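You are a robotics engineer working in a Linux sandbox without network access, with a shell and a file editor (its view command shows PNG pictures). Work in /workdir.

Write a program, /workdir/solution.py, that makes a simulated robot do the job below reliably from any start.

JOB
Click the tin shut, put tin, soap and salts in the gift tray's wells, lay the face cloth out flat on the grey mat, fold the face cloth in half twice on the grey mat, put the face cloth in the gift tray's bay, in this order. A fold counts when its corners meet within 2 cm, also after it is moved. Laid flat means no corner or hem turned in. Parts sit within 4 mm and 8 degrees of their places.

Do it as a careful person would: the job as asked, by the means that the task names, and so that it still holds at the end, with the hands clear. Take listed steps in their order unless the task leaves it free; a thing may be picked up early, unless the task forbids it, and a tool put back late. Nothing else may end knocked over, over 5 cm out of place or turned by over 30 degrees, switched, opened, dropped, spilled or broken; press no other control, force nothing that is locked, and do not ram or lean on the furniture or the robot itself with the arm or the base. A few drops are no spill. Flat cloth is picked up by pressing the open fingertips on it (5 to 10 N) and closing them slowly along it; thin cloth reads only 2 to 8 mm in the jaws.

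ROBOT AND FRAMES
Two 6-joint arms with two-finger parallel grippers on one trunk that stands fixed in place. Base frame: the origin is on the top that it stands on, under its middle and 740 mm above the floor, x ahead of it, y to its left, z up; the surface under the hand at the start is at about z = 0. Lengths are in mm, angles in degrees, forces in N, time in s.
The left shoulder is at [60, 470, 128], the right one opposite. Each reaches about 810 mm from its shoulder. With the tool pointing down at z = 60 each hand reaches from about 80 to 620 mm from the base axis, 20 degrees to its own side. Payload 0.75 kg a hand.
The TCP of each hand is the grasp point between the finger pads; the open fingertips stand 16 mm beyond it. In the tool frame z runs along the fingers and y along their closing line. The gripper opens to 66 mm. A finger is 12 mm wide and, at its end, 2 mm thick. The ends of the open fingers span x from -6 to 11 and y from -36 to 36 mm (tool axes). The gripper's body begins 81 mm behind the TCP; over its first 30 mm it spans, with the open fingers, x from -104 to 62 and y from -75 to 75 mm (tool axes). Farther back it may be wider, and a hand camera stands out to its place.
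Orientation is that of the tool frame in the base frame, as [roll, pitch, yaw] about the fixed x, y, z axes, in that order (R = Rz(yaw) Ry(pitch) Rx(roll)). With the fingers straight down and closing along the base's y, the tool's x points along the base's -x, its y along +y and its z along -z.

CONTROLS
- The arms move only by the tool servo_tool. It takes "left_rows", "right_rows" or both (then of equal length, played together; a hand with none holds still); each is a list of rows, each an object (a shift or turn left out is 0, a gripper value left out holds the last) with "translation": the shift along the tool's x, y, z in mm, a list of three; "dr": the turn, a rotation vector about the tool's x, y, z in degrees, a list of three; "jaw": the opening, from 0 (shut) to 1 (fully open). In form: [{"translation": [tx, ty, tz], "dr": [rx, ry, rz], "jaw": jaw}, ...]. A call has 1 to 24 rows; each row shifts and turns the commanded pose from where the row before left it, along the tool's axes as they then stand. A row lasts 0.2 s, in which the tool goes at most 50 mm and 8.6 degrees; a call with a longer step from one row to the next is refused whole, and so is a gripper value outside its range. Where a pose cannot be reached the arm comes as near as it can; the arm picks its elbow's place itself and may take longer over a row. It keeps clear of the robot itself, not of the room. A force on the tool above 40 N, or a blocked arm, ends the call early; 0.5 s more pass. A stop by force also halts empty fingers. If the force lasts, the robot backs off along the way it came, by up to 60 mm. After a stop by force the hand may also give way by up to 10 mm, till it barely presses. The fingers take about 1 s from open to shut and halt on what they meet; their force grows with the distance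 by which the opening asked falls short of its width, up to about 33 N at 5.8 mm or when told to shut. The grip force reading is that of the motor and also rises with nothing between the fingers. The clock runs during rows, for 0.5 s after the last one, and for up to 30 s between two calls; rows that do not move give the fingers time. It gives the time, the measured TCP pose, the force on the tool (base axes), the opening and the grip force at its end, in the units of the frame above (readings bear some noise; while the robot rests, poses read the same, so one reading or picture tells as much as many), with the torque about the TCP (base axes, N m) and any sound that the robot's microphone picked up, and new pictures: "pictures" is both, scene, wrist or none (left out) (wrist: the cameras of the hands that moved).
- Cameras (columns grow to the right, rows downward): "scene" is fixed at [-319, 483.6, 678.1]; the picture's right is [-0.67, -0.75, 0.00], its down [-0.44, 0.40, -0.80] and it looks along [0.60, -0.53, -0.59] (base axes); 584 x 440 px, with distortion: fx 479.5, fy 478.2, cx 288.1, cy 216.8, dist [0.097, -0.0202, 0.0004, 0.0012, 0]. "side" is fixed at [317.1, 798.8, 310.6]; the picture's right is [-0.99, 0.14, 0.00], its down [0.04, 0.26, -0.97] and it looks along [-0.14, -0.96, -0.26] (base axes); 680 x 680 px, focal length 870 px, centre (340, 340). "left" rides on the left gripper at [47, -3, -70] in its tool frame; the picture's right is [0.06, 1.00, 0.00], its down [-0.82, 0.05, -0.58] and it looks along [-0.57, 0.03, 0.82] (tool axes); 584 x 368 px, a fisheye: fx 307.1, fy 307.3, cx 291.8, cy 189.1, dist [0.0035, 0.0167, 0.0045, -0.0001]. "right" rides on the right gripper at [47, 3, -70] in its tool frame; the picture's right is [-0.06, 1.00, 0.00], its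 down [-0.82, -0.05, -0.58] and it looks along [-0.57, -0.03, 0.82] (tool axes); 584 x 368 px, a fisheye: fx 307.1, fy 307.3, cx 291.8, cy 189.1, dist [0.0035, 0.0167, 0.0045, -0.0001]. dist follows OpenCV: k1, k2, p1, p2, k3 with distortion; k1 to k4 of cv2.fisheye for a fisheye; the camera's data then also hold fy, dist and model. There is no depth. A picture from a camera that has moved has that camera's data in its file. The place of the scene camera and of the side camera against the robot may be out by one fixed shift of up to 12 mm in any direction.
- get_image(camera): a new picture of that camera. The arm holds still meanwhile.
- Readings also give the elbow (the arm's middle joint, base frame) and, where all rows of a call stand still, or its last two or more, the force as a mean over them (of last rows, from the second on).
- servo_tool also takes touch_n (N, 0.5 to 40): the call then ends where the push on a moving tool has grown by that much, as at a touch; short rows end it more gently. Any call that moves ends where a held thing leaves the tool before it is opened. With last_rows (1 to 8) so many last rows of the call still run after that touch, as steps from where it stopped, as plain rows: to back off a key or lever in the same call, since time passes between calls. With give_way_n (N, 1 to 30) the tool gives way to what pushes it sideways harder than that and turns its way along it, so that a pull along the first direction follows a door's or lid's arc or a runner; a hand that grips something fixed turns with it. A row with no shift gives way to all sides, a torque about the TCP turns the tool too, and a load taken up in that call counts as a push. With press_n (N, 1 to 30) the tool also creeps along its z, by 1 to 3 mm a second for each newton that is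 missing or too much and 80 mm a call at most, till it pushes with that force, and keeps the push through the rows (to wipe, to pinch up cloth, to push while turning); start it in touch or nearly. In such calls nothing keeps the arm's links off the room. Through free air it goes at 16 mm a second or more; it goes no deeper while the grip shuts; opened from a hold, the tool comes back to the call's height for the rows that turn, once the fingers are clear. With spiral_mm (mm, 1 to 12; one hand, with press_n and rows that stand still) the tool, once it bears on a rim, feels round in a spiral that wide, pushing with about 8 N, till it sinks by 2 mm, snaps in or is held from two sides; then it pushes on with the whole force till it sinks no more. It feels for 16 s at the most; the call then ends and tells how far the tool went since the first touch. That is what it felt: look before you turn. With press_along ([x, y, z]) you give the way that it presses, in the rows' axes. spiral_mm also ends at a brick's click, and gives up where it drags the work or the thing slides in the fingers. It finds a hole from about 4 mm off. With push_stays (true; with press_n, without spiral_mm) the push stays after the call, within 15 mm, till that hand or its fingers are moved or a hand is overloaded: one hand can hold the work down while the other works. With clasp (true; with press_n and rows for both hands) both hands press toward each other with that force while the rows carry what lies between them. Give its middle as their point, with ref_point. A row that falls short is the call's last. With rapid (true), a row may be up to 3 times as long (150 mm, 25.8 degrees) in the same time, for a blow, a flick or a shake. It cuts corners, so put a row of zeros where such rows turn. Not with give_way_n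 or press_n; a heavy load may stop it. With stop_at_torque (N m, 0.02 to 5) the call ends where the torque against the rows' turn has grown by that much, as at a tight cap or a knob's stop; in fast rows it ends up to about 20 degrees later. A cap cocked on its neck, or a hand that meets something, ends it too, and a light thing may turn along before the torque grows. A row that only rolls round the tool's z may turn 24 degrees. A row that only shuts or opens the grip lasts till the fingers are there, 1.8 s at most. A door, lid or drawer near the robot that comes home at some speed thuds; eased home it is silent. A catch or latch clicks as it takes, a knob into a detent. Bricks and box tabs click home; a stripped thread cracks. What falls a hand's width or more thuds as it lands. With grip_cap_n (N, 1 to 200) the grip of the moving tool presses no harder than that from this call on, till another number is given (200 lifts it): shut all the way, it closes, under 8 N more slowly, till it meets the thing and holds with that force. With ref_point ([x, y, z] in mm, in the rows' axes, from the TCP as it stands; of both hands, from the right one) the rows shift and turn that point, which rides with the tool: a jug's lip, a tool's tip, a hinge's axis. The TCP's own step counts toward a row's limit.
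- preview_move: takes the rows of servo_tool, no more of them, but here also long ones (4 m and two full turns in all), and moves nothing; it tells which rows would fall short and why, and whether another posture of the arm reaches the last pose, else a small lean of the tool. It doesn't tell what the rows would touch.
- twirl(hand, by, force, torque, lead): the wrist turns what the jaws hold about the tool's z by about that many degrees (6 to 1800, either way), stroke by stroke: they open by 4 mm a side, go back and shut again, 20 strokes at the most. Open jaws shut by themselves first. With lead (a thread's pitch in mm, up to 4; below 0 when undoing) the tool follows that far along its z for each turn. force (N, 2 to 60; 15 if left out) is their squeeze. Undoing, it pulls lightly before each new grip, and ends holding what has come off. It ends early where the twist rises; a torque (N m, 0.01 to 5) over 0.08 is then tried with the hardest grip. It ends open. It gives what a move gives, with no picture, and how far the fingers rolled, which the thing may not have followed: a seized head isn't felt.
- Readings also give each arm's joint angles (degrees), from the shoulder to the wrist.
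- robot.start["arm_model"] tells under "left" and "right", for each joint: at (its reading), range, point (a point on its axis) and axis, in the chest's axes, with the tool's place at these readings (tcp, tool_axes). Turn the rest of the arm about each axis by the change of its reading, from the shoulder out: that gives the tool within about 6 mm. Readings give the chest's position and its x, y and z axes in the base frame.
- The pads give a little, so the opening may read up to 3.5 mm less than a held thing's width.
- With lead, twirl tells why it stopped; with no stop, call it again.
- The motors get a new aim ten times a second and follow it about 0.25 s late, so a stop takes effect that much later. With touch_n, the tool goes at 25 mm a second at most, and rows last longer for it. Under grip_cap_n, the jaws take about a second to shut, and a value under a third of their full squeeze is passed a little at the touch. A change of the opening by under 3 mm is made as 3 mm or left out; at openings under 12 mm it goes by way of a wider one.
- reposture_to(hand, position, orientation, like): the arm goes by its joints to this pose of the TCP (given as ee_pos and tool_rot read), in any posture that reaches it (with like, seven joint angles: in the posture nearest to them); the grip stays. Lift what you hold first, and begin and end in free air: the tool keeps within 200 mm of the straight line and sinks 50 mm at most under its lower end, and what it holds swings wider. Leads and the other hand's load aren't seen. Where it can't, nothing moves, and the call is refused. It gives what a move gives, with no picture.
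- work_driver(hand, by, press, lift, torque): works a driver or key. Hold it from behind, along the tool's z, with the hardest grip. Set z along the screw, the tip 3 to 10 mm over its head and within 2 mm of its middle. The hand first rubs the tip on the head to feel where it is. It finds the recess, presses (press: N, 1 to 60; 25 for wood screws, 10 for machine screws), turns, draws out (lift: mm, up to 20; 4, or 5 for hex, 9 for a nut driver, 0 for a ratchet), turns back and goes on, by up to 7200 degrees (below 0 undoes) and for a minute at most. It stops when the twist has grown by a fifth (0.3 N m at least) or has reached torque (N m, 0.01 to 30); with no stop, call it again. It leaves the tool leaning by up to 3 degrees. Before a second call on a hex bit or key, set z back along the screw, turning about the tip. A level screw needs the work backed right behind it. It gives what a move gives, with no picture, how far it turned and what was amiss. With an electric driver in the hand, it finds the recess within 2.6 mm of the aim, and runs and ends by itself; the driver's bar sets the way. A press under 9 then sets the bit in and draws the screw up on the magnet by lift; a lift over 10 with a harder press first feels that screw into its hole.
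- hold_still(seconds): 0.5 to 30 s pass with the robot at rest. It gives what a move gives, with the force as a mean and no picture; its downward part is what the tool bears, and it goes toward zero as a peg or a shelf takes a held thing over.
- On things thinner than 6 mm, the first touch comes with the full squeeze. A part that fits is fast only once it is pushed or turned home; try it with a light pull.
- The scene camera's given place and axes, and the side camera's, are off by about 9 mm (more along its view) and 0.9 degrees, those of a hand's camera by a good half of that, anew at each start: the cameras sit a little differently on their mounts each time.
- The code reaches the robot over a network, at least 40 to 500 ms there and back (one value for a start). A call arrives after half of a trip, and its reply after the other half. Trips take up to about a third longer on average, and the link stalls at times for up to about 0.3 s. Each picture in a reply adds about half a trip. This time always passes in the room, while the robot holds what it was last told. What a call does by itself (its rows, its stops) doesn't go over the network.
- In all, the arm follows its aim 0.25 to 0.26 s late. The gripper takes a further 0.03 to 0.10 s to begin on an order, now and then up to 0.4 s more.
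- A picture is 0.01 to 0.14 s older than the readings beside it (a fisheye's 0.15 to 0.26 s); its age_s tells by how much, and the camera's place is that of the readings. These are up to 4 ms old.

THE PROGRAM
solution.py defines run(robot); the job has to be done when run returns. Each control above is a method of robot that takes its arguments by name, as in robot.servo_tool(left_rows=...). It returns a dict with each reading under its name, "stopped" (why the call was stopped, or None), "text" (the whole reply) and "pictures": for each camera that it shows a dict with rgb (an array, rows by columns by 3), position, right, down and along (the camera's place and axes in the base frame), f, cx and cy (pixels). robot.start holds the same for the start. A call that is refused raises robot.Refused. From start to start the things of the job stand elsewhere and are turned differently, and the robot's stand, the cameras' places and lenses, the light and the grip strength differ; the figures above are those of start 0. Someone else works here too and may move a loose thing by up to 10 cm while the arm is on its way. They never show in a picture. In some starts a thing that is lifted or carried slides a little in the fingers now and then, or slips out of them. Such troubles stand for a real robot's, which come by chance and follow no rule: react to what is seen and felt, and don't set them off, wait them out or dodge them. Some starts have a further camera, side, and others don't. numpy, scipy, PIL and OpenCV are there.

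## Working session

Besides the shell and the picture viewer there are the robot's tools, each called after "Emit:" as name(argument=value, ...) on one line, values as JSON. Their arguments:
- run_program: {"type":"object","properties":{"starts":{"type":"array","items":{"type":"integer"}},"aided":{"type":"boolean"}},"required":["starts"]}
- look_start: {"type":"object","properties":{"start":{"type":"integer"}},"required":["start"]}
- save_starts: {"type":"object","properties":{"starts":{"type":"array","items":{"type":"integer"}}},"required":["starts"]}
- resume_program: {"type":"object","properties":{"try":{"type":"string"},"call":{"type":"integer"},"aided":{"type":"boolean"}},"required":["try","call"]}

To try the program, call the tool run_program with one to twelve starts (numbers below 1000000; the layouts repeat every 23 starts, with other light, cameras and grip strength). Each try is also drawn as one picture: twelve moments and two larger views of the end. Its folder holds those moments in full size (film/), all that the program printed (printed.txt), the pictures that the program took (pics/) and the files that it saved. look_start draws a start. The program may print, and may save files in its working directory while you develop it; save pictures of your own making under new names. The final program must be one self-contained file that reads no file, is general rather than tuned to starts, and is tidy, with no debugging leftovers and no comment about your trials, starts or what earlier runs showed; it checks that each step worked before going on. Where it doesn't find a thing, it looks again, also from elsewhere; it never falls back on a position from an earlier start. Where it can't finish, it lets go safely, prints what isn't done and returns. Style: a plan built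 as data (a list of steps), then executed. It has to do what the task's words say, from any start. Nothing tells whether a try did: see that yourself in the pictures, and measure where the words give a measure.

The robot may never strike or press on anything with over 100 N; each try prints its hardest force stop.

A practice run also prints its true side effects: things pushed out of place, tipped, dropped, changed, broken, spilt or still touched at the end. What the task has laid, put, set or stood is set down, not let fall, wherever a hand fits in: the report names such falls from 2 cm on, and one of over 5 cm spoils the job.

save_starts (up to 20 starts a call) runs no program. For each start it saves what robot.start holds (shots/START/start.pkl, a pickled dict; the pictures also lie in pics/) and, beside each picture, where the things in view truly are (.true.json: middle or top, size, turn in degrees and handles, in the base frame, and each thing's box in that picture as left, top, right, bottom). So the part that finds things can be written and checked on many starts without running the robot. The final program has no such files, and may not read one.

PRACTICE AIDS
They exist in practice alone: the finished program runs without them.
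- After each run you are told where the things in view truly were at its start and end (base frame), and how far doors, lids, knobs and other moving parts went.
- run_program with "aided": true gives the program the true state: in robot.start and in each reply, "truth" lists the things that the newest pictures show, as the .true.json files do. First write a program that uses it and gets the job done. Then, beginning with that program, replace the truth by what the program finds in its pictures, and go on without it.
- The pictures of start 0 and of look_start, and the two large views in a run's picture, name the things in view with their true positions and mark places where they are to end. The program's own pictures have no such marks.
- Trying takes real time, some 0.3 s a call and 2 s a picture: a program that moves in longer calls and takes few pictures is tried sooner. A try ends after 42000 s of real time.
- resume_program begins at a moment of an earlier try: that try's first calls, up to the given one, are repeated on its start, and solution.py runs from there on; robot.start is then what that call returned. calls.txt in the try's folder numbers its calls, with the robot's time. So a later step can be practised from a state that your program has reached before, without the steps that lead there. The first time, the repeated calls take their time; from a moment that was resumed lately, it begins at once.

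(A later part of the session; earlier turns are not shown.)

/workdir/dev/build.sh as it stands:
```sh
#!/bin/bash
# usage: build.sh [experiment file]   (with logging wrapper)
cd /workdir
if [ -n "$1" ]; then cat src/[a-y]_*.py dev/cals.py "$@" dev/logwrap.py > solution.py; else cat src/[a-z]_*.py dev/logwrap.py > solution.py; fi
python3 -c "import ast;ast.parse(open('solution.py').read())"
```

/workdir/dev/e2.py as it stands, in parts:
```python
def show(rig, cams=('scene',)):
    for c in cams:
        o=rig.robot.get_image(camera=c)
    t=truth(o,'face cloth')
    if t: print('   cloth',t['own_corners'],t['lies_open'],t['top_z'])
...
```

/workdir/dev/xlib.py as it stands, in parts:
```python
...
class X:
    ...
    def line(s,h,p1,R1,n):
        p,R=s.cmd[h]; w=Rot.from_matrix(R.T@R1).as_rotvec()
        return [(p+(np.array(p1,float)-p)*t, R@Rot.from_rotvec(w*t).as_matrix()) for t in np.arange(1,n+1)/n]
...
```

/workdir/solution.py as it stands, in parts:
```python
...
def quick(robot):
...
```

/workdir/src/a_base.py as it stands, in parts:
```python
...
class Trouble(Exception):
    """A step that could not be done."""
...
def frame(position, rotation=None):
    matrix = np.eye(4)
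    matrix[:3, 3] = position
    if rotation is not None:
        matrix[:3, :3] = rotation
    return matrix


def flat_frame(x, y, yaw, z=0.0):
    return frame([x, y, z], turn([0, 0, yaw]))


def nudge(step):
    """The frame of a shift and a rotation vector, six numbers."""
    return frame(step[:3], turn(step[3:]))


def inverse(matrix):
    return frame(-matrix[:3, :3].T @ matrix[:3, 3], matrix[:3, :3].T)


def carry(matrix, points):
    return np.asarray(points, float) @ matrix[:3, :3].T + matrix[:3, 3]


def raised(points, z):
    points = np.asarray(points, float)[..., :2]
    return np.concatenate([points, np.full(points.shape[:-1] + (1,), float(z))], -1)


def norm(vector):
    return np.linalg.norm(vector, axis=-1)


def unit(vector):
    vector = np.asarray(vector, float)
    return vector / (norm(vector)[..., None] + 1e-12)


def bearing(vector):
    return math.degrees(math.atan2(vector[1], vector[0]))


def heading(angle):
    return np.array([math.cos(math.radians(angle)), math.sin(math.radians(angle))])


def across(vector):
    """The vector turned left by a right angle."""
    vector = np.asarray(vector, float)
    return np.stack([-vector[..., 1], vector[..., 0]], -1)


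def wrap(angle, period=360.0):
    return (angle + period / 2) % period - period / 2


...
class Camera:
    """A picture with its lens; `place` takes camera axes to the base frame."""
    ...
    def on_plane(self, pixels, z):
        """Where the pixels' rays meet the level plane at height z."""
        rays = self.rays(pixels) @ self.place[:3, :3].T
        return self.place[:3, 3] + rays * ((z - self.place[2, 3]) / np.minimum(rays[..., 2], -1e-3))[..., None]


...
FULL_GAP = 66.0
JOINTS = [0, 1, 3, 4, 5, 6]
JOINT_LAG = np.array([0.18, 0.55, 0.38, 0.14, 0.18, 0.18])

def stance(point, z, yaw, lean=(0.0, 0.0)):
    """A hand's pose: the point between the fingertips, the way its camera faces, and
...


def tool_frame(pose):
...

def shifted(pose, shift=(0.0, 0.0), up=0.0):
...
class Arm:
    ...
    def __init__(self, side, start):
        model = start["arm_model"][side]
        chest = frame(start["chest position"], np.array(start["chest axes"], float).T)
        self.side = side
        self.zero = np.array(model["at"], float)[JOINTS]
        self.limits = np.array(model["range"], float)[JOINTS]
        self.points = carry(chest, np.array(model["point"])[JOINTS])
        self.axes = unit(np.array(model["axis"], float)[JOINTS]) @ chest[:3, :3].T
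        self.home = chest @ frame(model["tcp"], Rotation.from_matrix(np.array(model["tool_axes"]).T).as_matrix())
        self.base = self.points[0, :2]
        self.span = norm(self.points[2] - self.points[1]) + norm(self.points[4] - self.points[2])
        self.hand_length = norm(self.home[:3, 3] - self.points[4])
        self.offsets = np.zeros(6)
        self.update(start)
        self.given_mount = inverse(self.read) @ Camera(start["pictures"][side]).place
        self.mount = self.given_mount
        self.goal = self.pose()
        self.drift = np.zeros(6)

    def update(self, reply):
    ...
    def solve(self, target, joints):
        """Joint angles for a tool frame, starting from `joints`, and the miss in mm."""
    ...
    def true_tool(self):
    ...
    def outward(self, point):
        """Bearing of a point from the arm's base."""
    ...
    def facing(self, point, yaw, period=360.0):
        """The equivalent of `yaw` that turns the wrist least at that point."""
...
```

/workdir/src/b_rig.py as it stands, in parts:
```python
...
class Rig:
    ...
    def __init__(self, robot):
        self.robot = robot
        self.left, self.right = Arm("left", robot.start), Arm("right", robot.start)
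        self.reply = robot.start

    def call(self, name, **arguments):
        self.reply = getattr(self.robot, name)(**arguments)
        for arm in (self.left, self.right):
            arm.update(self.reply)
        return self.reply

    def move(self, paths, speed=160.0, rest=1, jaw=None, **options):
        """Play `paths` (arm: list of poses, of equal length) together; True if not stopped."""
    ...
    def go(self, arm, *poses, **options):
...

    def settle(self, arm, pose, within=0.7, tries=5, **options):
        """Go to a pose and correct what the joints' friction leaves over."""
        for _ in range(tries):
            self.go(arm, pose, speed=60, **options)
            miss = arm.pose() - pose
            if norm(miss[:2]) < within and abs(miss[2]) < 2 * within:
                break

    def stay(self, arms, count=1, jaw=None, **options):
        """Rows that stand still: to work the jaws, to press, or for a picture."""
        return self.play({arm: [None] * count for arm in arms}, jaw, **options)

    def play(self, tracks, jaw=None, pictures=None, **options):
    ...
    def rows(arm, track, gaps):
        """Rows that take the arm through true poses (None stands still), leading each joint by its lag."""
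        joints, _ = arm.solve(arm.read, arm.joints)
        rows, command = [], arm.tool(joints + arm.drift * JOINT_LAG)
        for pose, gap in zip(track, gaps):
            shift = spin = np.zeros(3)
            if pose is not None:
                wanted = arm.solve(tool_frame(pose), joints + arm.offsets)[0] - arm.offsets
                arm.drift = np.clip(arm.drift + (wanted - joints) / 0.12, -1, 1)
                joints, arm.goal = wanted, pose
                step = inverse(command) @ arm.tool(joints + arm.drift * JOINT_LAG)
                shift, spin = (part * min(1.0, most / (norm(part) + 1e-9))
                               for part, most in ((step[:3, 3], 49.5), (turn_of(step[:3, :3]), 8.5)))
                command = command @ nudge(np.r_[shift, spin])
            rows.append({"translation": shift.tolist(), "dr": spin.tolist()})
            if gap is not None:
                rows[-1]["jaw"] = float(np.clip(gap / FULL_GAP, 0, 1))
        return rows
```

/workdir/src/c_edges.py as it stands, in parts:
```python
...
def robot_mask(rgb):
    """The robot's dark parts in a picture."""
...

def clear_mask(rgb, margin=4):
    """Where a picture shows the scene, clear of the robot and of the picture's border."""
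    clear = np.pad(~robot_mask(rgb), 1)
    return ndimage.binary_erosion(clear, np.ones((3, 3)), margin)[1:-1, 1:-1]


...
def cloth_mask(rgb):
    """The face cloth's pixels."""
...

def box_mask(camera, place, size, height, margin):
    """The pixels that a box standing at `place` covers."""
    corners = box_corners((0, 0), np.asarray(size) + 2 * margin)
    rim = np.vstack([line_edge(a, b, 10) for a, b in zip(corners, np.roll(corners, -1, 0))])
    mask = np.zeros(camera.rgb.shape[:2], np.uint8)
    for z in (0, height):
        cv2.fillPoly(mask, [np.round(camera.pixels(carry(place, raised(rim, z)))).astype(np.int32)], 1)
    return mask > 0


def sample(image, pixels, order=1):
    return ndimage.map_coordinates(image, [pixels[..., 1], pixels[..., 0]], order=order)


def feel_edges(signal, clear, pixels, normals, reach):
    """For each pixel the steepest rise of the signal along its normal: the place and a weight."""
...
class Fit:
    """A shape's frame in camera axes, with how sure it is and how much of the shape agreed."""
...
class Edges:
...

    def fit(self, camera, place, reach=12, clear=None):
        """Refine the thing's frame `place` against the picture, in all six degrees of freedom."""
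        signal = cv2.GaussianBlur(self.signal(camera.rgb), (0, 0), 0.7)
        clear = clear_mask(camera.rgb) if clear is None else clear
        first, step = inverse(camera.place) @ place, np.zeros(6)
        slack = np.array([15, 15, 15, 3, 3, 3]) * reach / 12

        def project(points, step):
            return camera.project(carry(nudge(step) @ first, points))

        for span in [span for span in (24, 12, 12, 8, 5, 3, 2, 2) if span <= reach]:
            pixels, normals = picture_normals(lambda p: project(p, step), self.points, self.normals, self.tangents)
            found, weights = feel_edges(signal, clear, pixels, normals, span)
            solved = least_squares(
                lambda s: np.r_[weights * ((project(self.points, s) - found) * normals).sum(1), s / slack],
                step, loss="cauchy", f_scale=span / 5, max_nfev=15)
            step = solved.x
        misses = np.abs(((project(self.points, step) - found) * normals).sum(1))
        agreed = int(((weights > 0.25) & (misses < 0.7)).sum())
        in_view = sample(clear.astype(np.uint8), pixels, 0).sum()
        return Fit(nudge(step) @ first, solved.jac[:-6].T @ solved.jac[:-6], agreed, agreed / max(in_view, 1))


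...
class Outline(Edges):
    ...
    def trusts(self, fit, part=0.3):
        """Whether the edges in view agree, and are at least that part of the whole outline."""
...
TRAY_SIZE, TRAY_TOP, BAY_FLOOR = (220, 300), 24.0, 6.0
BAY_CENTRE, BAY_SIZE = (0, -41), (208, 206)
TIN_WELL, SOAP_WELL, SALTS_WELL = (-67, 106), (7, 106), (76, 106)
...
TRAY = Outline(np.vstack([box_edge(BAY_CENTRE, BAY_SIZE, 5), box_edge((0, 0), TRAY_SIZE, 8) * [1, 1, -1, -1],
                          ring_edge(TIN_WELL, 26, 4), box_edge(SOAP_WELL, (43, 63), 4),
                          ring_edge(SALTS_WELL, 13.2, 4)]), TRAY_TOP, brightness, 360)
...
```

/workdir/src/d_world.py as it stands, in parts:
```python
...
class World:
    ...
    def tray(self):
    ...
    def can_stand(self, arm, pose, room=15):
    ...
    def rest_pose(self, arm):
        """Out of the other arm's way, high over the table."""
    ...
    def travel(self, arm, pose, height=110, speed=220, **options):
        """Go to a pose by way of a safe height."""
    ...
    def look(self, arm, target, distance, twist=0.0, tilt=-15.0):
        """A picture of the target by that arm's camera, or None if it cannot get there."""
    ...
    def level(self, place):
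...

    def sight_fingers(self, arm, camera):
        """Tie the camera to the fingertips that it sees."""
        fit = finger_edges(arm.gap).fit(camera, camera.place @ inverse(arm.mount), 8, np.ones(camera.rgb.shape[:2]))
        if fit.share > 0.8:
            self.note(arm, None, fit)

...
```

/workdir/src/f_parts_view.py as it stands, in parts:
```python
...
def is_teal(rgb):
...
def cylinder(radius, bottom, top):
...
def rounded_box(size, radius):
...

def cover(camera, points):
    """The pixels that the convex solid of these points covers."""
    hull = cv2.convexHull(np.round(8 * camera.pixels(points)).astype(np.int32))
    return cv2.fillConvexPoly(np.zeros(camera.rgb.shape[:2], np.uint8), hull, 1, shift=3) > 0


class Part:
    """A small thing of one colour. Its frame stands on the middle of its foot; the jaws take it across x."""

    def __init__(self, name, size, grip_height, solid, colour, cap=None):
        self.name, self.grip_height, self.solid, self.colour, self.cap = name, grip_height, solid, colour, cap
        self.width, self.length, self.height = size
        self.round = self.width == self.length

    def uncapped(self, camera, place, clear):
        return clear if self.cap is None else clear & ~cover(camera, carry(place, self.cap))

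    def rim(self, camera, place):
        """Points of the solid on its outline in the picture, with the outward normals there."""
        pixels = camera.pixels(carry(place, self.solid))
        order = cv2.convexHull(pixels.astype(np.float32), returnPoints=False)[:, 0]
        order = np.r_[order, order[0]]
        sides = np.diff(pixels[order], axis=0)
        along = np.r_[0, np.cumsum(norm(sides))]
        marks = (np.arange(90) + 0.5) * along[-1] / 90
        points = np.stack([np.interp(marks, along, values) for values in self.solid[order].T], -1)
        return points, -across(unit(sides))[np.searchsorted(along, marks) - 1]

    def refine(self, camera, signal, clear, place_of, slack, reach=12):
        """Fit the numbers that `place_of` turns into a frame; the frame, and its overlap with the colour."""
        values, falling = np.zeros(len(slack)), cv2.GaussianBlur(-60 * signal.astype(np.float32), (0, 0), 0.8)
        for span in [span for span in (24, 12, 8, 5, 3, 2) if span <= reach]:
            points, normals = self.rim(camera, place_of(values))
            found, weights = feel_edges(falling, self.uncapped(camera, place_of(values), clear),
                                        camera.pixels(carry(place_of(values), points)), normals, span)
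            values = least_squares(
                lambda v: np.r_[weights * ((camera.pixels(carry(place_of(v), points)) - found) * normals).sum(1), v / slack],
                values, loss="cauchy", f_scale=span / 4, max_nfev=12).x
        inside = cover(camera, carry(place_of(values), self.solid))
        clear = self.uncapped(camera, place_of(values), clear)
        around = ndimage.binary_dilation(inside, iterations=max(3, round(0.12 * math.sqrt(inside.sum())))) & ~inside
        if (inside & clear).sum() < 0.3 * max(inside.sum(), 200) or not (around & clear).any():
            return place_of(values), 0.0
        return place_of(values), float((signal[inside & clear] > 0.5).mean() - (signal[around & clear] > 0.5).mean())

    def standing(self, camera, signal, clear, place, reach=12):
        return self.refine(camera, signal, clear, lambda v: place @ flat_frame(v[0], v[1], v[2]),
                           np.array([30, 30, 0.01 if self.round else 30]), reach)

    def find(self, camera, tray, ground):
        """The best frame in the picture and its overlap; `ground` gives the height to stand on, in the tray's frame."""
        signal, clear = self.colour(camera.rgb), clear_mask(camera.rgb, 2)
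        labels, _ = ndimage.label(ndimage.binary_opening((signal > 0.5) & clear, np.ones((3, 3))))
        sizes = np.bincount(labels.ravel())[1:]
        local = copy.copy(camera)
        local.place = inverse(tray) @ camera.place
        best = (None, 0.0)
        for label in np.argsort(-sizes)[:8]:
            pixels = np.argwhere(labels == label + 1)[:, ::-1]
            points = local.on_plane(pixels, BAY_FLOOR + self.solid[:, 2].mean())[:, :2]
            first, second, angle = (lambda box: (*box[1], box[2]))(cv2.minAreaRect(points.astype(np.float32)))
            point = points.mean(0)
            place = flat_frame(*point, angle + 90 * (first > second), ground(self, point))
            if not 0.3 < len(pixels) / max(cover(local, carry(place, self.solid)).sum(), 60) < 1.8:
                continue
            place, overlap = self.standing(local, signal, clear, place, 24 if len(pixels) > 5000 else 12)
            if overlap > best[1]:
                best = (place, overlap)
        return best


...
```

View /workdir/tmp/m1.png

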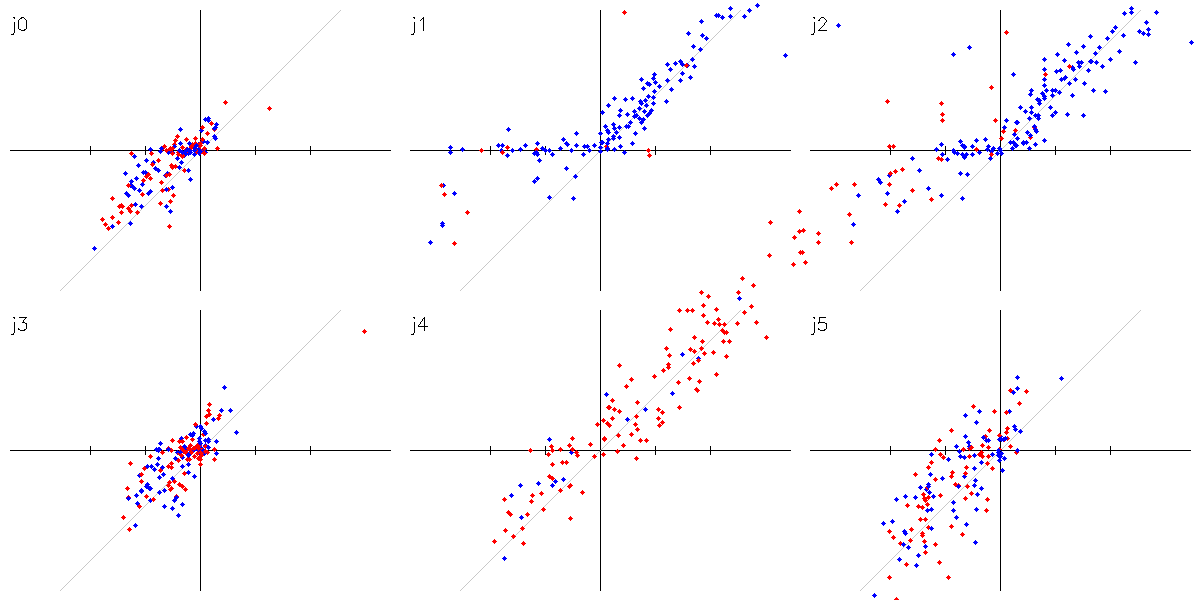

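```bash
cd /workdir && python3 - <<'E'
p='src/a_base.py'; s=open(p).read()
s=s.replace("[0.18, 0.55, 0.38, 0.14, 0.18, 0.18]","[0.1, 0.52, 0.35, 0.07, 0.1, 0.06]")
s=s.replace("        self.drift = np.zeros(6)\n","        self.aimed, self.drift = self.joints, np.zeros(6)\n")
open(p,'w').write(s)

p='src/b_rig.py'; s=open(p).read()
a=s.index("    def settle("); b=s.index("    def stay(")
s=s[:a]+'''    def lower(self, arm, pose, heights, **options):
        """Come down on a pose by steps; each step mends what the joints' friction left of the last."""
        return all(self.go(arm, shifted(pose, up=height), speed=60, **options) for height in heights)

'''+s[b:]
s=s.replace("""        joints, _ = arm.solve(arm.read, arm.joints)
""","""        joints, _ = arm.solve(arm.read, arm.joints)
        joints = joints - 0.4 * np.clip(joints - arm.aimed, -0.2, 0.2)
""").replace("                joints, arm.goal = wanted, pose\n","                joints, arm.aimed, arm.goal = wanted, wanted, pose\n")
s=s.replace("        self.reply = robot.start\n","        self.reply = robot.start\n        self.snaps = 0\n")
s=s.replace("            arm.update(self.reply)\n","            arm.update(self.reply)\n        self.snaps += any(\"snap\" in line or \"click\" in line\n                          for line in self.reply[\"text\"].splitlines() if line.startswith(\"heard\"))\n")
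open(p,'w').write(s)

p='src/c_edges.py'; s=open(p).read()
s=s.replace('''def clear_mask(rgb, margin=4):
    """Where a picture shows the scene, clear of the robot and of the picture's border."""
    clear = np.pad(~robot_mask(rgb), 1)
''','''def clear_mask(rgb, margin=4, surely=False):
    """Where a picture shows the scene, clear of the robot and of the picture's border."""
    clear = np.pad(~robot_mask(rgb) | surely, 1)
''')
s=s.replace('''    def fit(self, camera, place, reach=12, clear=None):
        """Refine the thing's frame `place` against the picture, in all six degrees of freedom."""''','''    def fit(self, camera, place, reach=12, clear=None, flat=False):
        """Refine the thing's frame `place` against the picture: freely, or `flat` along the table."""''')
s=s.replace('''        def project(points, step):
            return camera.project(carry(nudge(step) @ first, points))
''','''        def local(step):
            return first @ flat_frame(step[0], step[1], step[5]) if flat else nudge(step) @ first

        def project(points, step):
            return camera.project(carry(local(step), points))
''').replace("return Fit(nudge(step) @ first,","return Fit(local(step),")
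a=s.index("def box_mask"); b=s.index("def sample")
s=s[:a]+'''def cover(camera, points):
    """The pixels that the convex solid of these points covers."""
    hull = cv2.convexHull(np.round(8 * camera.pixels(points)).astype(np.int32))
    return cv2.fillConvexPoly(np.zeros(camera.rgb.shape[:2], np.uint8), hull, 1, shift=3) > 0


'''+s[a:]
open(p,'w').write(s)

p='src/d_world.py'; s=open(p).read()
s=s.replace('''    def sight_fingers(''','''    def follow_tray(self, camera, hidden=False, search=False):
        """Update the tray's place from a picture; False if the picture does not bear it out."""
        clear = clear_mask(camera.rgb) & ~ndimage.binary_dilation(cloth_mask(camera.rgb) | hidden, iterations=4)
        fit = max((TRAY.fit(camera, self.tray, reach, clear, True) for reach in (8, 24)), key=lambda fit: fit.agreed)
        if search and not TRAY.trusts(fit, 0.25):
            fit = TRAY.find(camera, clear)
            fit = TRAY.fit(camera, self.level(camera.place @ fit.local), 12, clear, True)
        print("   tray", fit.agreed, "%.2f" % fit.share, (inverse(self.tray) @ camera.place @ fit.local)[:2, 3])  # DEBUG
        if fit.share < 0.5 or fit.agreed < 35:
            return False
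        self.places[TRAY] = self.level(camera.place @ fit.local)
        return True

    def sight_fingers(''')
open(p,'w').write(s)

p='src/f_parts_view.py'; s=open(p).read()
a=s.index("def cover("); s=s[:a]+'''class Part:
    """A small thing of one colour. Its frame stands on the middle of its foot; the jaws take it across x."""

    def __init__(self, name, size, grip_height, solid, colour, cap=None):
        self.name, self.grip_height, self.solid, self.colour, self.cap = name, grip_height, solid, colour, cap
        self.width, self.length, self.height = size
        self.round = self.width == self.length
        self.radius = self.width / 2 if self.round else math.hypot(self.width, self.length) / 2
        self.bulk = cylinder(self.radius, 0, self.height) if self.round else solid

    def sunk(self, depth):
        """What shows of the part when it stands in a well."""
        part = copy.copy(self)
        part.solid = np.maximum(self.solid, [-np.inf, -np.inf, depth])
        return part


class PartView:
    """One part's colour in one picture. Fits come with a score from 0 to 1."""

    def __init__(self, part, camera):
        self.part, self.camera = part, camera
        signal = part.colour(camera.rgb).astype(np.float32)
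        self.mask = signal > 0.5
        self.falling = cv2.GaussianBlur(-60 * signal, (0, 0), 0.8)
        self.clear = clear_mask(camera.rgb, 2, self.mask)

    def uncapped(self, place):
        return self.clear if self.part.cap is None else self.clear & ~cover(self.camera, carry(place, self.part.cap))

    def rim(self, place):
        """Points of the solid on its outline in the picture, with the outward normals there."""
        pixels = self.camera.pixels(carry(place, self.part.solid))
        order = cv2.convexHull(pixels.astype(np.float32), returnPoints=False)[:, 0]
        order = np.r_[order, order[0]]
        sides = np.diff(pixels[order], axis=0)
        along = np.r_[0, np.cumsum(norm(sides))]
        marks = (np.arange(90) + 0.5) * along[-1] / 90
        points = np.stack([np.interp(marks, along, values) for values in self.part.solid[order].T], -1)
        return points, -across(unit(sides))[np.searchsorted(along, marks) - 1]

    def score(self, place):
        inside, clear = cover(self.camera, carry(place, self.part.solid)), self.uncapped(place)
        around = ndimage.binary_dilation(inside, iterations=max(3, round(0.12 * math.sqrt(inside.sum())))) & ~inside
        if (inside & clear).sum() < 0.2 * max(inside.sum(), 300) or not (around & clear).any():
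            return 0.0
        return float(self.mask[inside & clear].mean() - self.mask[around & clear].mean())

    def refine(self, place, rises=False, reach=24):
        """Slide and turn the part on its foot, and raise it if allowed, till its outline fits."""
        slack = np.array([30, 30, 0.01 if self.part.round else 30, 30 if rises else 0.01])
        values = np.zeros(4)

        def pixels(points, values):
            return self.camera.pixels(carry(place @ flat_frame(*values), points))

        for span in [span for span in (24, 12, 8, 5, 3, 2) if span <= reach]:
            points, normals = self.rim(place @ flat_frame(*values))
            found, weights = feel_edges(self.falling, self.uncapped(place @ flat_frame(*values)),
                                        pixels(points, values), normals, span)
            values = least_squares(lambda v: np.r_[weights * ((pixels(points, v) - found) * normals).sum(1), v / slack],
                                   values, loss="cauchy", f_scale=span / 4, max_nfev=12).x
        place = place @ flat_frame(*values)
        return place, self.score(place)

    def near(self, place, rises=False):
        return max((self.refine(place, rises, reach) for reach in (8, 24)), key=lambda fit: fit[1])

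    def search(self, ground):
        """The best fit anywhere; `ground` gives the height to stand on at a point, or None."""
        labels, _ = ndimage.label(ndimage.binary_opening(self.mask & self.clear, np.ones((3, 3))))
        fits = [(None, 0.0)]
        for label in np.argsort(-np.bincount(labels.ravel())[1:])[:10]:
            pixels, z = np.argwhere(labels == label + 1)[:, ::-1], BAY_FLOOR
            for _ in range(2):
                if z is not None:
                    points = self.camera.on_plane(pixels, z + self.part.solid[:, 2].mean())[:, :2]
                    z = ground(points.mean(0))
            if z is None:
                continue
            _, (first, second), angle = cv2.minAreaRect(points.astype(np.float32))
            place = flat_frame(*points.mean(0), angle + 90 * (first > second), z)
            if 0.2 < len(pixels) / max(cover(self.camera, carry(place, self.part.solid)).sum(), 100) < 1.8:
                fits.append(self.near(place))
        return max(fits, key=lambda fit: fit[1])


LID = Part("the lid", (52, 52, 12.5), 1.8, cylinder(26, 0, 12.3), is_teal)
TIN = Part("the open tin", (50, 50, 34), 16, cylinder(23.5, 33, 33.1), is_scrub)
SHUT_TIN = Part("the tin", (52, 52, 38.5), 17, cylinder(26, 26.2, 38.5), is_teal)
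SOAP = Part("the soap", (40, 60, 28), 14, rounded_box((40, 60, 28), 4), is_yellow)
SALTS = Part("the salts", (25, 25, 62), 25, cylinder(12.5, 0, 52), is_lilac, cylinder(12.5, 51, 63))
WELLS = {SHUT_TIN: (TIN_WELL, 12.0), SOAP: (SOAP_WELL, 10.0), SALTS: (SALTS_WELL, 18.0)}
'''
open(p,'w').write(s)
E
cat > src/g_packer.py <<'E'


# ---------------------------------------------------------------- handling tin, lid, soap and salts

def distance_to_leg(point, start, end):
    way = end - start
    return norm(start + way * np.clip((point - start) @ way / (way @ way + 1e-9), 0, 1) - point)


def outside_box(points, centre, size):
    """How far points lie outside a box; below 0 inside it."""
    return (np.abs(points[..., :2] - np.asarray(centre)) - np.asarray(size) / 2).max(-1)


class Hold:
    """A part in the jaws: its frame in the tool's, and how the camera saw it when it was taken."""

    def __init__(self, part, local, seen):
        self.part, self.local, self.seen = part, local, seen

    def pose(self, foot, yaw):
        """The hand's pose that has the part's foot at this point."""
        pose = stance(foot, foot[2], yaw)
        pose[:3] += foot - (tool_frame(pose) @ self.local)[:3, 3]
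        return pose


class Packer:
    """The left hand's work with the small parts."""

    VIEWS = ((270, 60, -5), (270, -60, -5), (330, 150, -15), (330, -130, -15), (400, 0, -25), (400, 120, -30))

    def __init__(self, world):
        self.world, self.rig, self.arm = world, world.rig, world.rig.left
        self.places = {}
        self.seated = set()

    # ------------------------------------------------------------ seeing

    def ground(self, point):
        """The height of what a part would stand on at a point; None far from the tray."""
        local = carry(inverse(self.world.tray), raised(point, 0))
        if outside_box(local, (0, 0), TRAY_SIZE) > 0:
            return 0.0 if norm(local) < 350 and norm(point[:2]) > 65 else None
        return BAY_FLOOR if outside_box(local, BAY_CENTRE, BAY_SIZE) < 0 else TRAY_TOP

    def well(self, part):
        centre, depth = WELLS[part]
        return self.world.tray @ flat_frame(*centre, 0, TRAY_TOP - depth)

    def picture(self, hold=None, search=False):
        """The newest picture; the tray's place is brought up to date from it."""
        camera = self.world.camera(self.arm)
        places = dict(self.places)
        if hold:
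            places[hold.part] = self.arm.true_tool() @ hold.local
        hidden = sum(cover(camera, carry(place, part.bulk)) for part, place in places.items()) > 0
        self.tray_seen = self.world.follow_tray(camera, hidden, search)
        self.places.update({part: self.well(part) for part in self.seated})
        return camera

    def spot(self, part, camera):
        """Update a part's place from a picture; False if it does not show."""
        view = PartView(part, camera)
        place, score = view.near(self.places[part]) if part in self.places else (None, 0.0)
        if score < 0.8:
            place, score = max((place, score), view.search(self.ground), key=lambda fit: fit[1])
        print("   spot", part.name, "%.2f" % score, None if place is None else carry(inverse(self.world.tray), place[:3, 3]))  # DEBUG
        if score > 0.55:
            self.places[part] = place
        return score > 0.55

    def find(self, *parts):
        """Look over the tray, from further places if need be, till all these parts have shown."""
        missing = set(parts)
        for distance, twist, tilt in self.VIEWS:
            if self.world.look(self.arm, carry(self.world.tray, raised(BAY_CENTRE, 0)), distance, twist, tilt):
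                camera = self.picture(search=True)
                for part in (set(self.places) | missing) - self.seated:
                    if self.tray_seen and self.spot(part, camera):
                        missing.discard(part)
                if self.tray_seen and not missing:
                    return
        raise Trouble(" and ".join(part.name for part in missing) + " could not be found")

    def in_jaws(self, part, local):
        """Where the newest picture shows the held part in the tool's frame, or None."""
        camera = Camera(self.rig.reply["pictures"][self.arm.side])
        camera.place = self.arm.mount
        seen, score = PartView(part, camera).near(local, rises=True)
        print("   in jaws", "%.2f" % score, seen[:3, 3] - local[:3, 3], self.arm.gap)  # DEBUG
        return seen if score > 0.5 and self.arm.gap > part.width - 6 else None

    # ------------------------------------------------------------ planning

    def finger_room(self, part, pose, opening):
        """How far the opened fingers stay from the other parts and from the tray's walls."""
        fingers = pose[:2] + np.outer([-1, 1], across(heading(pose[3]))) * (opening / 2 + 3)
        room = [norm(fingers - place[:2, 3]).min() - other.radius - 6 - 0.3 * (place[2, 3] + other.height - pose[2])
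                for other, place in self.places.items()
                if other is not part and place[2, 3] + other.height > pose[2] - 3
                and norm(place[:2, 3] - pose[:2]) > 15]
        if pose[2] < TRAY_TOP + 1.5:
            local = carry(inverse(self.world.tray), raised(fingers, 0))
            walls = np.maximum(-outside_box(local, BAY_CENTRE, BAY_SIZE), outside_box(local, (0, 0), TRAY_SIZE))
            room.append(walls.min() - 7)
        return min(room + [10.0])

    def best_stance(self, part, place, opening):
        """The hand's pose for a part that stands at `place`."""
        point, foot = place[:2, 3], place[2, 3]
        turns = range(0, 360, 15 if part.round else 180)
        yaws = [self.arm.facing(point, bearing(place[:, 1]) + more) for more in turns]
        heights = {foot + part.grip_height, min(max(foot + part.grip_height, TRAY_TOP + 2), foot + part.height - 8)}
        poses = sorted((stance(point, z, yaw) for yaw in yaws for z in heights),
                       key=lambda pose: (abs(pose[3] - self.arm.outward(point)) / 60 + pose[2] / 4
                                         - self.finger_room(part, pose, opening)))
        for pose in poses:
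            if self.world.can_stand(self.arm, pose, 20):
                return pose
        raise Trouble(part.name + " is out of reach")

    def route(self, hold, start, end):
        """A path of poses that keeps the held part and the fingers clear of the other parts."""
        foot = min((tool_frame(pose) @ hold.local)[2, 3] for pose in (start, end))
        tall = [(other, place) for other, place in self.places.items() if place[2, 3] + other.height > foot - 4]
        reach = max(hold.part.radius, hold.part.width / 2 + 12) + 6
        for side in sorted(range(-120, 121, 20), key=abs):
            middle = shifted((start + end) / 2, across(unit(end[:2] - start[:2])) * side)
            if self.world.can_stand(self.arm, middle) and all(
                    distance_to_leg(place[:2, 3], a[:2], b[:2]) > other.radius + reach
                    for other, place in tall for a, b in ((start, middle), (middle, end))):
                return [start, middle, end]
        rise = max([place[2, 3] + other.height + 8 - foot for other, place in tall] + [0])
        return [shifted(start, up=rise), shifted(end, up=rise), end]

    def free_spot(self, part):
        """The place in the bay that is farthest from its walls and from the other parts."""
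        def room(place):
            walls = -outside_box(carry(inverse(self.world.tray), place[:3, 3]), BAY_CENTRE, BAY_SIZE)
            return min([walls] + [norm(other[:2, 3] - place[:2, 3]) - 30
                                  for key, other in self.places.items() if key is not part])
        return max((self.world.tray @ flat_frame(BAY_CENTRE[0] + x, BAY_CENTRE[1] + y, 0, BAY_FLOOR)
                    for x in range(-50, 51, 25) for y in range(-50, 51, 25)), key=room)

    # ------------------------------------------------------------ acting

    def rise(self, jaw=None):
        pose = self.arm.goal
        self.rig.go(self.arm, shifted(pose, up=max(95 - pose[2], 30)), speed=120, jaw=jaw)

    def pick(self, part):
        """Take a part after two close looks at it; None if it is not where it was or is not held."""
        arm, opening = self.arm, min(part.width + 20, FULL_GAP)
        grasp = self.best_stance(part, self.places[part], opening)
        top = self.places[part][2, 3] + part.height
        hover = shifted(grasp, heading(grasp[3]) * (-35 if part is SALTS else 0), max(85, top + 25) - grasp[2])
        self.world.travel(arm, hover, height=95, jaw=FULL_GAP, rest=2, pictures="wrist")
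        for close in (False, True):
            before = self.places[part]
            if not self.spot(part, self.picture()) or norm((self.places[part] - before)[:2, 3]) > (4 if close else 15):
                self.rise()
                return None
            place = self.places[part]
            grasp[:2] = place[:2, 3]
            if not part.round:
                grasp[3] += wrap(bearing(place[:, 1]) - grasp[3], 180)
            if not close:
                self.rig.go(arm, shifted(grasp, up=top + 9 - grasp[2]), speed=90, rest=2, pictures="wrist")
        self.rig.lower(arm, grasp, (10, 4.5, 0), jaw=opening)
        self.rig.stay([arm], 3, jaw=0, pictures="wrist")
        local = inverse(arm.true_tool()) @ flat_frame(*place[:2, 3], arm.pose()[3] + 90, place[2, 3])
        local[1, 3] = 0
        seen = self.in_jaws(part, local)
        if seen is None:
            self.let_go(part)
            return None
        del self.places[part]
        return Hold(part, local, seen)

    def let_go(self, part):
        self.rig.stay([self.arm], jaw=min(part.width + 12, FULL_GAP))
        self.rise()

    def bring(self, hold, place, rim):
        """Carry the held part till its foot hangs over `place`, a little above `rim`; False if it is lost."""
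        arm, goal = self.arm, self.arm.goal
        yaw = self.best_stance(hold.part, place, hold.part.width + 12)[3]
        end = hold.pose(raised(place[:2, 3], max(rim, TRAY_TOP) + 14), yaw)
        start = shifted(goal, up=max(end[2] - goal[2], 0))
        return self.rig.go(arm, start, *self.route(hold, start, end), speed=90, rest=2, pictures="wrist")

    def slide(self, hold):
        """Allow for what the part has slid in the jaws; how far it slid, or None if it is gone."""
        seen = self.in_jaws(hold.part, hold.seen) if self.arm.side in self.rig.reply["pictures"] else None
        if seen is None:
            return None
        slid = (seen - hold.seen)[:3, 3] * [1, 0, 1]
        if norm(slid) > 1.2:
            hold.local, hold.seen = frame(slid) @ hold.local, seen
        return norm(slid)

    def feel_in(self, hold, place, rim):
        """Lower the part into a seat, circling lightly on its rim; True if it got down to `place`."""
        arm = self.arm
        yaw = arm.goal[3] + (0 if hold.part.round else wrap(bearing(place[:, 1]) - arm.goal[3], 180))
        mouth, depth = hold.pose(raised(place[:2, 3], rim), yaw), rim - place[2, 3]
        circles = [shifted(mouth, heading(45 * k) * (1.2 + 0.11 * k), -2 - 0.09 * k) for k in range(16)]
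        if not (self.rig.lower(arm, mouth, (9.5, 5.5, 2)) and self.rig.play(
                {arm: [mouth] + [shifted(mouth, up=-2)] * 2 + circles + [shifted(mouth, up=-4.5)] * 3})):
            return False
        print("   felt", arm.pose() - mouth, arm.force)  # DEBUG
        if arm.pose()[2] > mouth[2] - 2.5:
            return False
        mouth[:2] = (mouth[:2] + arm.pose()[:2]) / 2
        self.rig.lower(arm, mouth, (-depth,))
        print("   down", arm.pose() - mouth, arm.force)  # DEBUG
        return arm.pose()[2] < mouth[2] - depth + 2.5

    def set_down(self, hold):
        """Put the held part back on the bay's floor."""
        place = self.free_spot(hold.part)
        if self.bring(hold, place, TRAY_TOP) and self.slide(hold) is not None:
            self.rig.lower(self.arm, hold.pose(place[:3, 3], self.arm.goal[3]), (6, -1))
        self.places[hold.part] = place
        self.let_go(hold.part)

    def deliver(self, part, seat):
        """Carry a part into a seat and let it go. `seat` gives place and rim from the newest picture."""
        hold = self.pick(part)
        if hold is None:
            return False
        place, rim = seat(None)
        self.bring(hold, place, rim)
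        for touched in (False, False, True, True):
            slid = self.slide(hold)
            if slid is None:
                self.rise(jaw=FULL_GAP)
                return False
            found = seat(self.picture(hold))
            if found is None or (touched and slid > 2.5):
                break
            moved, (place, rim) = norm((found[0] - place)[:2, 3]), found
            if moved > 10:
                self.bring(hold, place, rim)
            elif self.feel_in(hold, place, rim):
                self.let_go(part)
                return True
            else:
                self.rig.go(self.arm, hold.pose(raised(place[:2, 3], rim + 14), self.arm.goal[3]),
                            speed=60, rest=2, pictures="wrist")
        self.set_down(hold)
        return False

    # ------------------------------------------------------------ the steps

    def neck(self, camera):
        """The lid's seat on the open tin."""
        if camera is not None:
            view = PartView(TIN, camera)
            view.clear &= ~ndimage.binary_dilation(is_teal(camera.rgb) > 0.4, iterations=3)
            inside = cover(camera, carry(self.places[TIN], TIN.solid)) & view.clear
            print("   neck", inside.sum(), view.mask[inside].mean() if inside.any() else 0, view.refine(self.places[TIN], False, 8)[0][:2, 3] - self.places[TIN][:2, 3])  # DEBUG
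            if inside.sum() > 100 and view.mask[inside].mean() < 0.4:
                return None
        tin = self.places[TIN]
        return tin @ frame([0, 0, TIN.height - 6.5]), tin[2, 3] + TIN.height

    def press_lid(self):
        """Press the lid home with shut fingers, harder till it snaps."""
        arm, place = self.arm, self.places[SHUT_TIN]
        touch = stance(place[:2, 3], place[2, 3] + SHUT_TIN.height + 2, arm.goal[3])
        self.world.travel(arm, shifted(touch, up=25), jaw=0, rest=4)
        self.rig.lower(arm, touch, (8, 2))
        snaps = self.rig.snaps
        for force in (14, 30):
            if self.rig.snaps == snaps:
                self.rig.stay([arm], 12, press_n=force)
        self.rise()

    def shut_tin(self):
        self.find(TIN, LID, SOAP, SALTS)
        for _ in range(5):
            snaps = self.rig.snaps
            tin = self.best_stance(TIN, self.places[TIN], FULL_GAP)
            self.world.travel(self.arm, stance(tin, 85, tin[3]), height=95, jaw=FULL_GAP, rest=2, pictures="wrist")
            if self.spot(TIN, self.picture()) and self.deliver(LID, self.neck):
                self.places[SHUT_TIN] = self.places.pop(TIN)
                if self.rig.snaps == snaps:
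                    self.press_lid()
                if self.rig.snaps > snaps:
                    return
                self.places[TIN] = self.places.pop(SHUT_TIN)
                self.places[LID] = self.places[TIN] @ frame([0, 0, TIN.height - 4])
                hold = self.pick(LID)
                if hold:
                    self.set_down(hold)
            self.find(TIN, LID)
        raise Trouble("the tin did not click shut")

    def sits_in_well(self, part):
        """Whether a close look shows the part down in its well."""
        for _ in range(2):
            pose = self.best_stance(part, self.well(part), 0)
            self.world.travel(self.arm, stance(pose[:2] - heading(pose[3]) * 30, 100, pose[3]), height=100,
                              jaw=FULL_GAP, rest=2, pictures="wrist")
            before = self.world.tray
            camera = self.picture(search=True)
            if norm((self.world.tray - before)[:2, 3]) < 10:
                break
        place, score = PartView(part.sunk(WELLS[part][1]), camera).near(self.well(part), rises=True)
        off = inverse(self.well(part)) @ place
        print("!  sits", part.name, "%.2f" % score, off[:3, 3], "%.1f" % bearing(off[:, 0]))  # DEBUG
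        return score > 0.55 and norm(off[:2, 3]) < 4 and abs(off[2, 3]) < 5.5

    def fill_well(self, part):
        for attempt in range(5):
            if attempt or part not in self.places:
                self.find(part)
            if self.deliver(part, lambda camera: (self.well(part), TRAY_TOP)):
                self.places[part] = self.well(part)
                if self.sits_in_well(part):
                    self.seated.add(part)
                    return
            print("! again", part.name)  # DEBUG
        raise Trouble(part.name + " did not go into the well")
E
cat > dev/e9.py <<'E'

def run(robot):
    s,rig,W,L,R=quick(robot); rig.move({arm:[W.rest_pose(arm)] for arm in W.arms},speed=220,jaw=FULL_GAP)
    P=Packer(W)
    try:
        P.shut_tin()
        for part in (SHUT_TIN,SOAP,SALTS): P.fill_well(part)
    except Trouble as t: print('! trouble',t)
    except Exception:
        import traceback; print('!',traceback.format_exc()[-400:].replace('\n',' '))
    W.look(L,W.tray[:2,3],260,150,-10)
E
dev/build.sh dev/e9.py; python3 -m pyflakes solution.py 2>/dev/null | head
```

```text
(no output)
```

Emit:
run_program(starts=[0,1,2,3,4,5])

```text
start 0: the program ran to its end; ended at 131 s after 70 calls; force stops 0; side effects: none; picture: runs/010_start0/film.png
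truly, at the start (base frame, mm): scrub tin middle [314.0, 137.0, 23.0], turned 147.0 degrees; soap bar middle [282.0, 269.0, 20.0], turned 139.0 degrees; bath salt tube middle [228.0, 189.0, 37.0], turned 147.0 degrees; tin lid middle [364.0, 220.0, 12.0], turned 147.0 degrees; face cloth middle [283.0, -546.0, 22.0], its own corners [[252.0, -615.0, 6.0], [335.0, -558.0, 3.0], [316.0, -409.0, 3.0], [188.0, -594.0, 5.0]], 33% lying open; grey mat top [185.0, -160.0, 0.0], turned 90.0 degrees; gift tray's bay top [300.0, 209.0, 6.0], turned 147.0 degrees; gift tray middle [278.0, 174.0, 12.0], turned 147.0 degrees
truly, at the end (base frame, mm): scrub tin middle [278.0, 48.0, 29.0], turned 142.0 degrees; soap bar middle [215.0, 88.0, 28.0], turned 147.0 degrees; bath salt tube middle [157.0, 126.0, 37.0], turned 122.0 degrees; tin lid middle [278.0, 48.0, 44.0], turned 129.0 degrees; face cloth middle [283.0, -546.0, 22.0], its own corners [[252.0, -615.0, 6.0], [335.0, -558.0, 3.0], [316.0, -409.0, 3.0], [188.0, -594.0, 5.0]], 33% lying open; grey mat top [185.0, -160.0, 0.0], turned 90.0 degrees; gift tray's bay top [300.0, 208.0, 6.0], turned 147.0 degrees; gift tray middle [278.0, 173.0, 12.0], turned 147.0 degrees
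wall 314 s | !  sits the tin 0.97 [-3.2  0.6 -3.6] 0.0 / !  sits the soap 0.97 [ 0.5 -0.9  1. ] -0.0 / !  sits the salts 0.94 [ 1.9 -1.7  4. ] -0.0

start 1: the program ran to its end; ended at 131 s after 69 calls; force stops 0; side effects: none; picture: runs/010_start1/film.png
truly, at the start (base frame, mm): scrub tin middle [242.0, 87.0, 23.0], turned 88.0 degrees; soap bar middle [340.0, 181.0, 20.0], turned 80.0 degrees; bath salt tube middle [244.0, 187.0, 37.0], turned 88.0 degrees; tin lid middle [339.0, 85.0, 12.0], turned 88.0 degrees; face cloth middle [306.0, -437.0, 22.0], its own corners [[272.0, -508.0, 3.0], [355.0, -454.0, 3.0], [352.0, -302.0, 3.0], [209.0, -481.0, 4.0]], 33% lying open; grey mat top [185.0, -110.0, 0.0], turned 90.0 degrees; gift tray's bay top [297.0, 135.0, 6.0], turned 88.0 degrees; gift tray middle [256.0, 136.0, 12.0], turned 88.0 degrees; cotton bud pot middle [675.0, -380.0, 48.0], turned -75.0 degrees
truly, at the end (base frame, mm): scrub tin middle [147.0, 73.0, 29.0], turned 79.0 degrees; soap bar middle [150.0, 146.0, 28.0], turned 87.0 degrees; bath salt tube middle [153.0, 217.0, 37.0], turned 71.0 degrees; tin lid middle [147.0, 73.0, 44.0], turned 72.0 degrees; face cloth middle [306.0, -437.0, 22.0], its own corners [[272.0, -508.0, 3.0], [355.0, -454.0, 3.0], [352.0, -302.0, 3.0], [209.0, -481.0, 4.0]], 33% lying open; grey mat top [185.0, -110.0, 0.0], turned 90.0 degrees; gift tray's bay top [297.0, 135.0, 6.0], turned 88.0 degrees; gift tray middle [256.0, 136.0, 12.0], turned 88.0 degrees; cotton bud pot middle [675.0, -380.0, 48.0], turned -75.0 degrees; jar candle middle [665.0, -500.0, 45.0], turned -100.0 degrees
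wall 312 s | !  sits the tin 0.97 [-2.3  0.1 -3.3] 0.0 / !  sits the soap 0.97 [-0.3  1.5  1.7] -0.5 / !  sits the salts 0.94 [2.1 0.7 3.2] 0.0

start 2: the program ran to its end; ended at 195 s after 96 calls; force stops 0; side effects: none; picture: runs/010_start2/film.png
truly, at the start (base frame, mm): scrub tin middle [237.0, 245.0, 23.0], turned 31.0 degrees; soap bar middle [369.0, 215.0, 20.0], turned 23.0 degrees; bath salt tube middle [321.0, 298.0, 37.0], turned 31.0 degrees; tin lid middle [289.0, 163.0, 12.0], turned 31.0 degrees; face cloth middle [350.0, -418.0, 20.0], its own corners [[304.0, -480.0, 3.0], [399.0, -447.0, 3.0], [419.0, -292.0, 3.0], [246.0, -448.0, 4.0]], 35% lying open; grey mat top [185.0, -110.0, 0.0], turned 90.0 degrees; gift tray's bay top [307.0, 225.0, 6.0], turned 31.0 degrees; gift tray middle [286.0, 260.0, 12.0], turned 31.0 degrees
truly, at the end (base frame, mm): scrub tin middle [173.0, 317.0, 29.0], turned 23.0 degrees; soap bar middle [239.0, 354.0, 28.0], turned 31.0 degrees; bath salt tube middle [296.0, 389.0, 37.0], turned 56.0 degrees; tin lid middle [173.0, 317.0, 44.0], turned 25.0 degrees; face cloth middle [350.0, -418.0, 20.0], its own corners [[304.0, -480.0, 3.0], [399.0, -447.0, 3.0], [419.0, -292.0, 3.0], [246.0, -448.0, 4.0]], 35% lying open; grey mat top [185.0, -110.0, 0.0], turned 90.0 degrees; gift tray's bay top [307.0, 225.0, 6.0], turned 31.0 degrees; gift tray middle [286.0, 260.0, 12.0], turned 31.0 degrees; cotton bud pot middle [675.0, -380.0, 48.0], turned -75.0 degrees; jar candle middle [665.0, -500.0, 45.0], turned -100.0 degrees
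wall 502 s | !  sits the tin 0.97 [-0.9 -1.6 -4.6] -0.0 / !  sits the soap 0.92 [ 1.2 -0.8  0.6] 0.3 / !  sits the salts 0.93 [-2.   1.1  3.2] 0.0

start 3: the program ran to its end; ended at 178 s after 102 calls; force stops 0; side effects: none; picture: runs/010_start3/film.png
truly, at the start (base frame, mm): scrub tin middle [267.0, 243.0, 23.0], turned -96.0 degrees; soap bar middle [164.0, 155.0, 20.0], turned -104.0 degrees; bath salt tube middle [259.0, 143.0, 37.0], turned -96.0 degrees; tin lid middle [170.0, 250.0, 12.0], turned -96.0 degrees; face cloth middle [283.0, -552.0, 21.0], its own corners [[271.0, -627.0, 5.0], [336.0, -551.0, 3.0], [284.0, -411.0, 3.0], [194.0, -623.0, 4.0]], 34% lying open; grey mat top [185.0, -210.0, 0.0], turned 90.0 degrees; gift tray's bay top [209.0, 198.0, 6.0], turned -96.0 degrees; gift tray middle [250.0, 194.0, 12.0], turned -96.0 degrees
truly, at the end (base frame, mm): scrub tin middle [362.0, 250.0, 29.0], turned -91.0 degrees; soap bar middle [163.0, 155.0, 20.0], turned -104.0 degrees; bath salt tube middle [259.0, 143.0, 37.0], turned -96.0 degrees; tin lid middle [362.0, 250.0, 44.0], turned -78.0 degrees; face cloth middle [283.0, -552.0, 21.0], its own corners [[271.0, -627.0, 5.0], [336.0, -551.0, 3.0], [284.0, -411.0, 3.0], [194.0, -623.0, 4.0]], 34% lying open; grey mat top [185.0, -210.0, 0.0], turned 90.0 degrees; gift tray's bay top [209.0, 198.0, 6.0], turned -96.0 degrees; gift tray middle [250.0, 194.0, 12.0], turned -96.0 degrees
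wall 477 s | !  sits the tin 0.97 [-0.2  2.4 -6.1] -0.0 / ! again the tin / !  sits the tin 0.96 [-0.7  2.3 -6.3] -0.0 / ! again the tin / !  sits the tin 0.96 [ 0.5  3.  -5.8] -0.0 / ! again the tin / !  sits the tin 0.96 [ 0.9  2.3 -6.1] 0.0 / ! again the tin / !  sits the tin 0.96 [ 1.   1.9 -6.1] -0.0 / ! again the tin / ! trouble the tin did not go into the well

start 4: the program ran to its end; ended at 462 s after 206 calls; force stops 0; side effects: none; picture: runs/010_start4/film.png
truly, at the start (base frame, mm): scrub tin middle [204.0, 263.0, 23.0], turned -86.0 degrees; soap bar middle [117.0, 158.0, 20.0], turned -94.0 degrees; bath salt tube middle [213.0, 163.0, 37.0], turned -86.0 degrees; tin lid middle [108.0, 254.0, 12.0], turned -86.0 degrees; face cloth middle [310.0, -505.0, 20.0], its own corners [[286.0, -575.0, 4.0], [364.0, -515.0, 3.0], [335.0, -363.0, 3.0], [205.0, -560.0, 4.0]], 35% lying open; grey mat top [185.0, -210.0, 0.0], turned 90.0 degrees; gift tray's bay top [155.0, 209.0, 6.0], turned -86.0 degrees; gift tray middle [196.0, 212.0, 12.0], turned -86.0 degrees; cotton bud pot middle [675.0, -480.0, 48.0], turned -75.0 degrees
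truly, at the end (base frame, mm): scrub tin middle [296.0, 286.0, 29.0], turned -78.0 degrees; soap bar middle [301.0, 213.0, 28.0], turned -86.0 degrees; bath salt tube middle [306.0, 143.0, 37.0], turned -81.0 degrees; tin lid middle [296.0, 286.0, 44.0], turned -49.0 degrees; face cloth middle [310.0, -505.0, 20.0], its own corners [[286.0, -575.0, 4.0], [364.0, -515.0, 3.0], [335.0, -363.0, 3.0], [205.0, -560.0, 4.0]], 35% lying open; grey mat top [185.0, -210.0, 0.0], turned 90.0 degrees; gift tray's bay top [155.0, 209.0, 6.0], turned -86.0 degrees; gift tray middle [196.0, 212.0, 12.0], turned -86.0 degrees; cotton bud pot middle [675.0, -480.0, 48.0], turned -75.0 degrees
wall 1273 s | !  sits the tin 0.97 [-0.6  1.2 -5.8] 0.0 / ! again the tin / ! again the tin / !  sits the tin 0.97 [ 0.7  1.8 -5.5] 0.0 / ! again the tin / !  sits the tin 0.97 [-2.8  1.6 -5.6] -0.0 / ! again the tin / !  sits the tin 0.97 [ 1.7  0.9 -4.7] -0.0 / !  sits the soap 0.97 [-0.6 -1.1 -0.3] 0.1 / !  sits the salts 0.94 [-0.6 -1.4  0.7] -0.0

start 5: the program ran to its end; ended at 142 s after 69 calls; force stops 0; side effects: none; picture: runs/010_start5/film.png
truly, at the start (base frame, mm): scrub tin middle [288.0, 172.0, 23.0], turned 105.0 degrees; soap bar middle [354.0, 290.0, 20.0], turned 97.0 degrees; bath salt tube middle [261.0, 268.0, 37.0], turned 105.0 degrees; tin lid middle [381.0, 198.0, 12.0], turned 105.0 degrees; face cloth middle [271.0, -333.0, 21.0], its own corners [[260.0, -407.0, 5.0], [327.0, -338.0, 3.0], [285.0, -192.0, 3.0], [179.0, -399.0, 5.0]], 35% lying open; grey mat top [185.0, -60.0, 0.0], turned 90.0 degrees; gift tray's bay top [327.0, 233.0, 6.0], turned 105.0 degrees; gift tray middle [287.0, 223.0, 12.0], turned 105.0 degrees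; cotton bud pot middle [675.0, -330.0, 48.0], turned -75.0 degrees
truly, at the end (base frame, mm): scrub tin middle [201.0, 132.0, 29.0], turned 83.0 degrees; soap bar middle [181.0, 204.0, 28.0], turned 105.0 degrees; bath salt tube middle [165.0, 271.0, 37.0], turned 89.0 degrees; tin lid middle [201.0, 132.0, 44.0], turned 67.0 degrees; face cloth middle [271.0, -333.0, 21.0], its own corners [[260.0, -407.0, 5.0], [327.0, -338.0, 3.0], [285.0, -192.0, 3.0], [179.0, -399.0, 5.0]], 35% lying open; grey mat top [185.0, -60.0, 0.0], turned 90.0 degrees; gift tray's bay top [327.0, 233.0, 6.0], turned 105.0 degrees; gift tray middle [287.0, 223.0, 12.0], turned 105.0 degrees; jar candle middle [665.0, -450.0, 45.0], turned -100.0 degrees; cotton bud pot middle [675.0, -330.0, 48.0], turned -75.0 degrees
wall 356 s | !  sits the tin 0.97 [-2.1 -0.7 -4.1] -0.0 / !  sits the soap 0.97 [1.5 1.6 1.1] 0.1 / !  sits the salts 0.94 [2.7 0.6 4.7] -0.0
```

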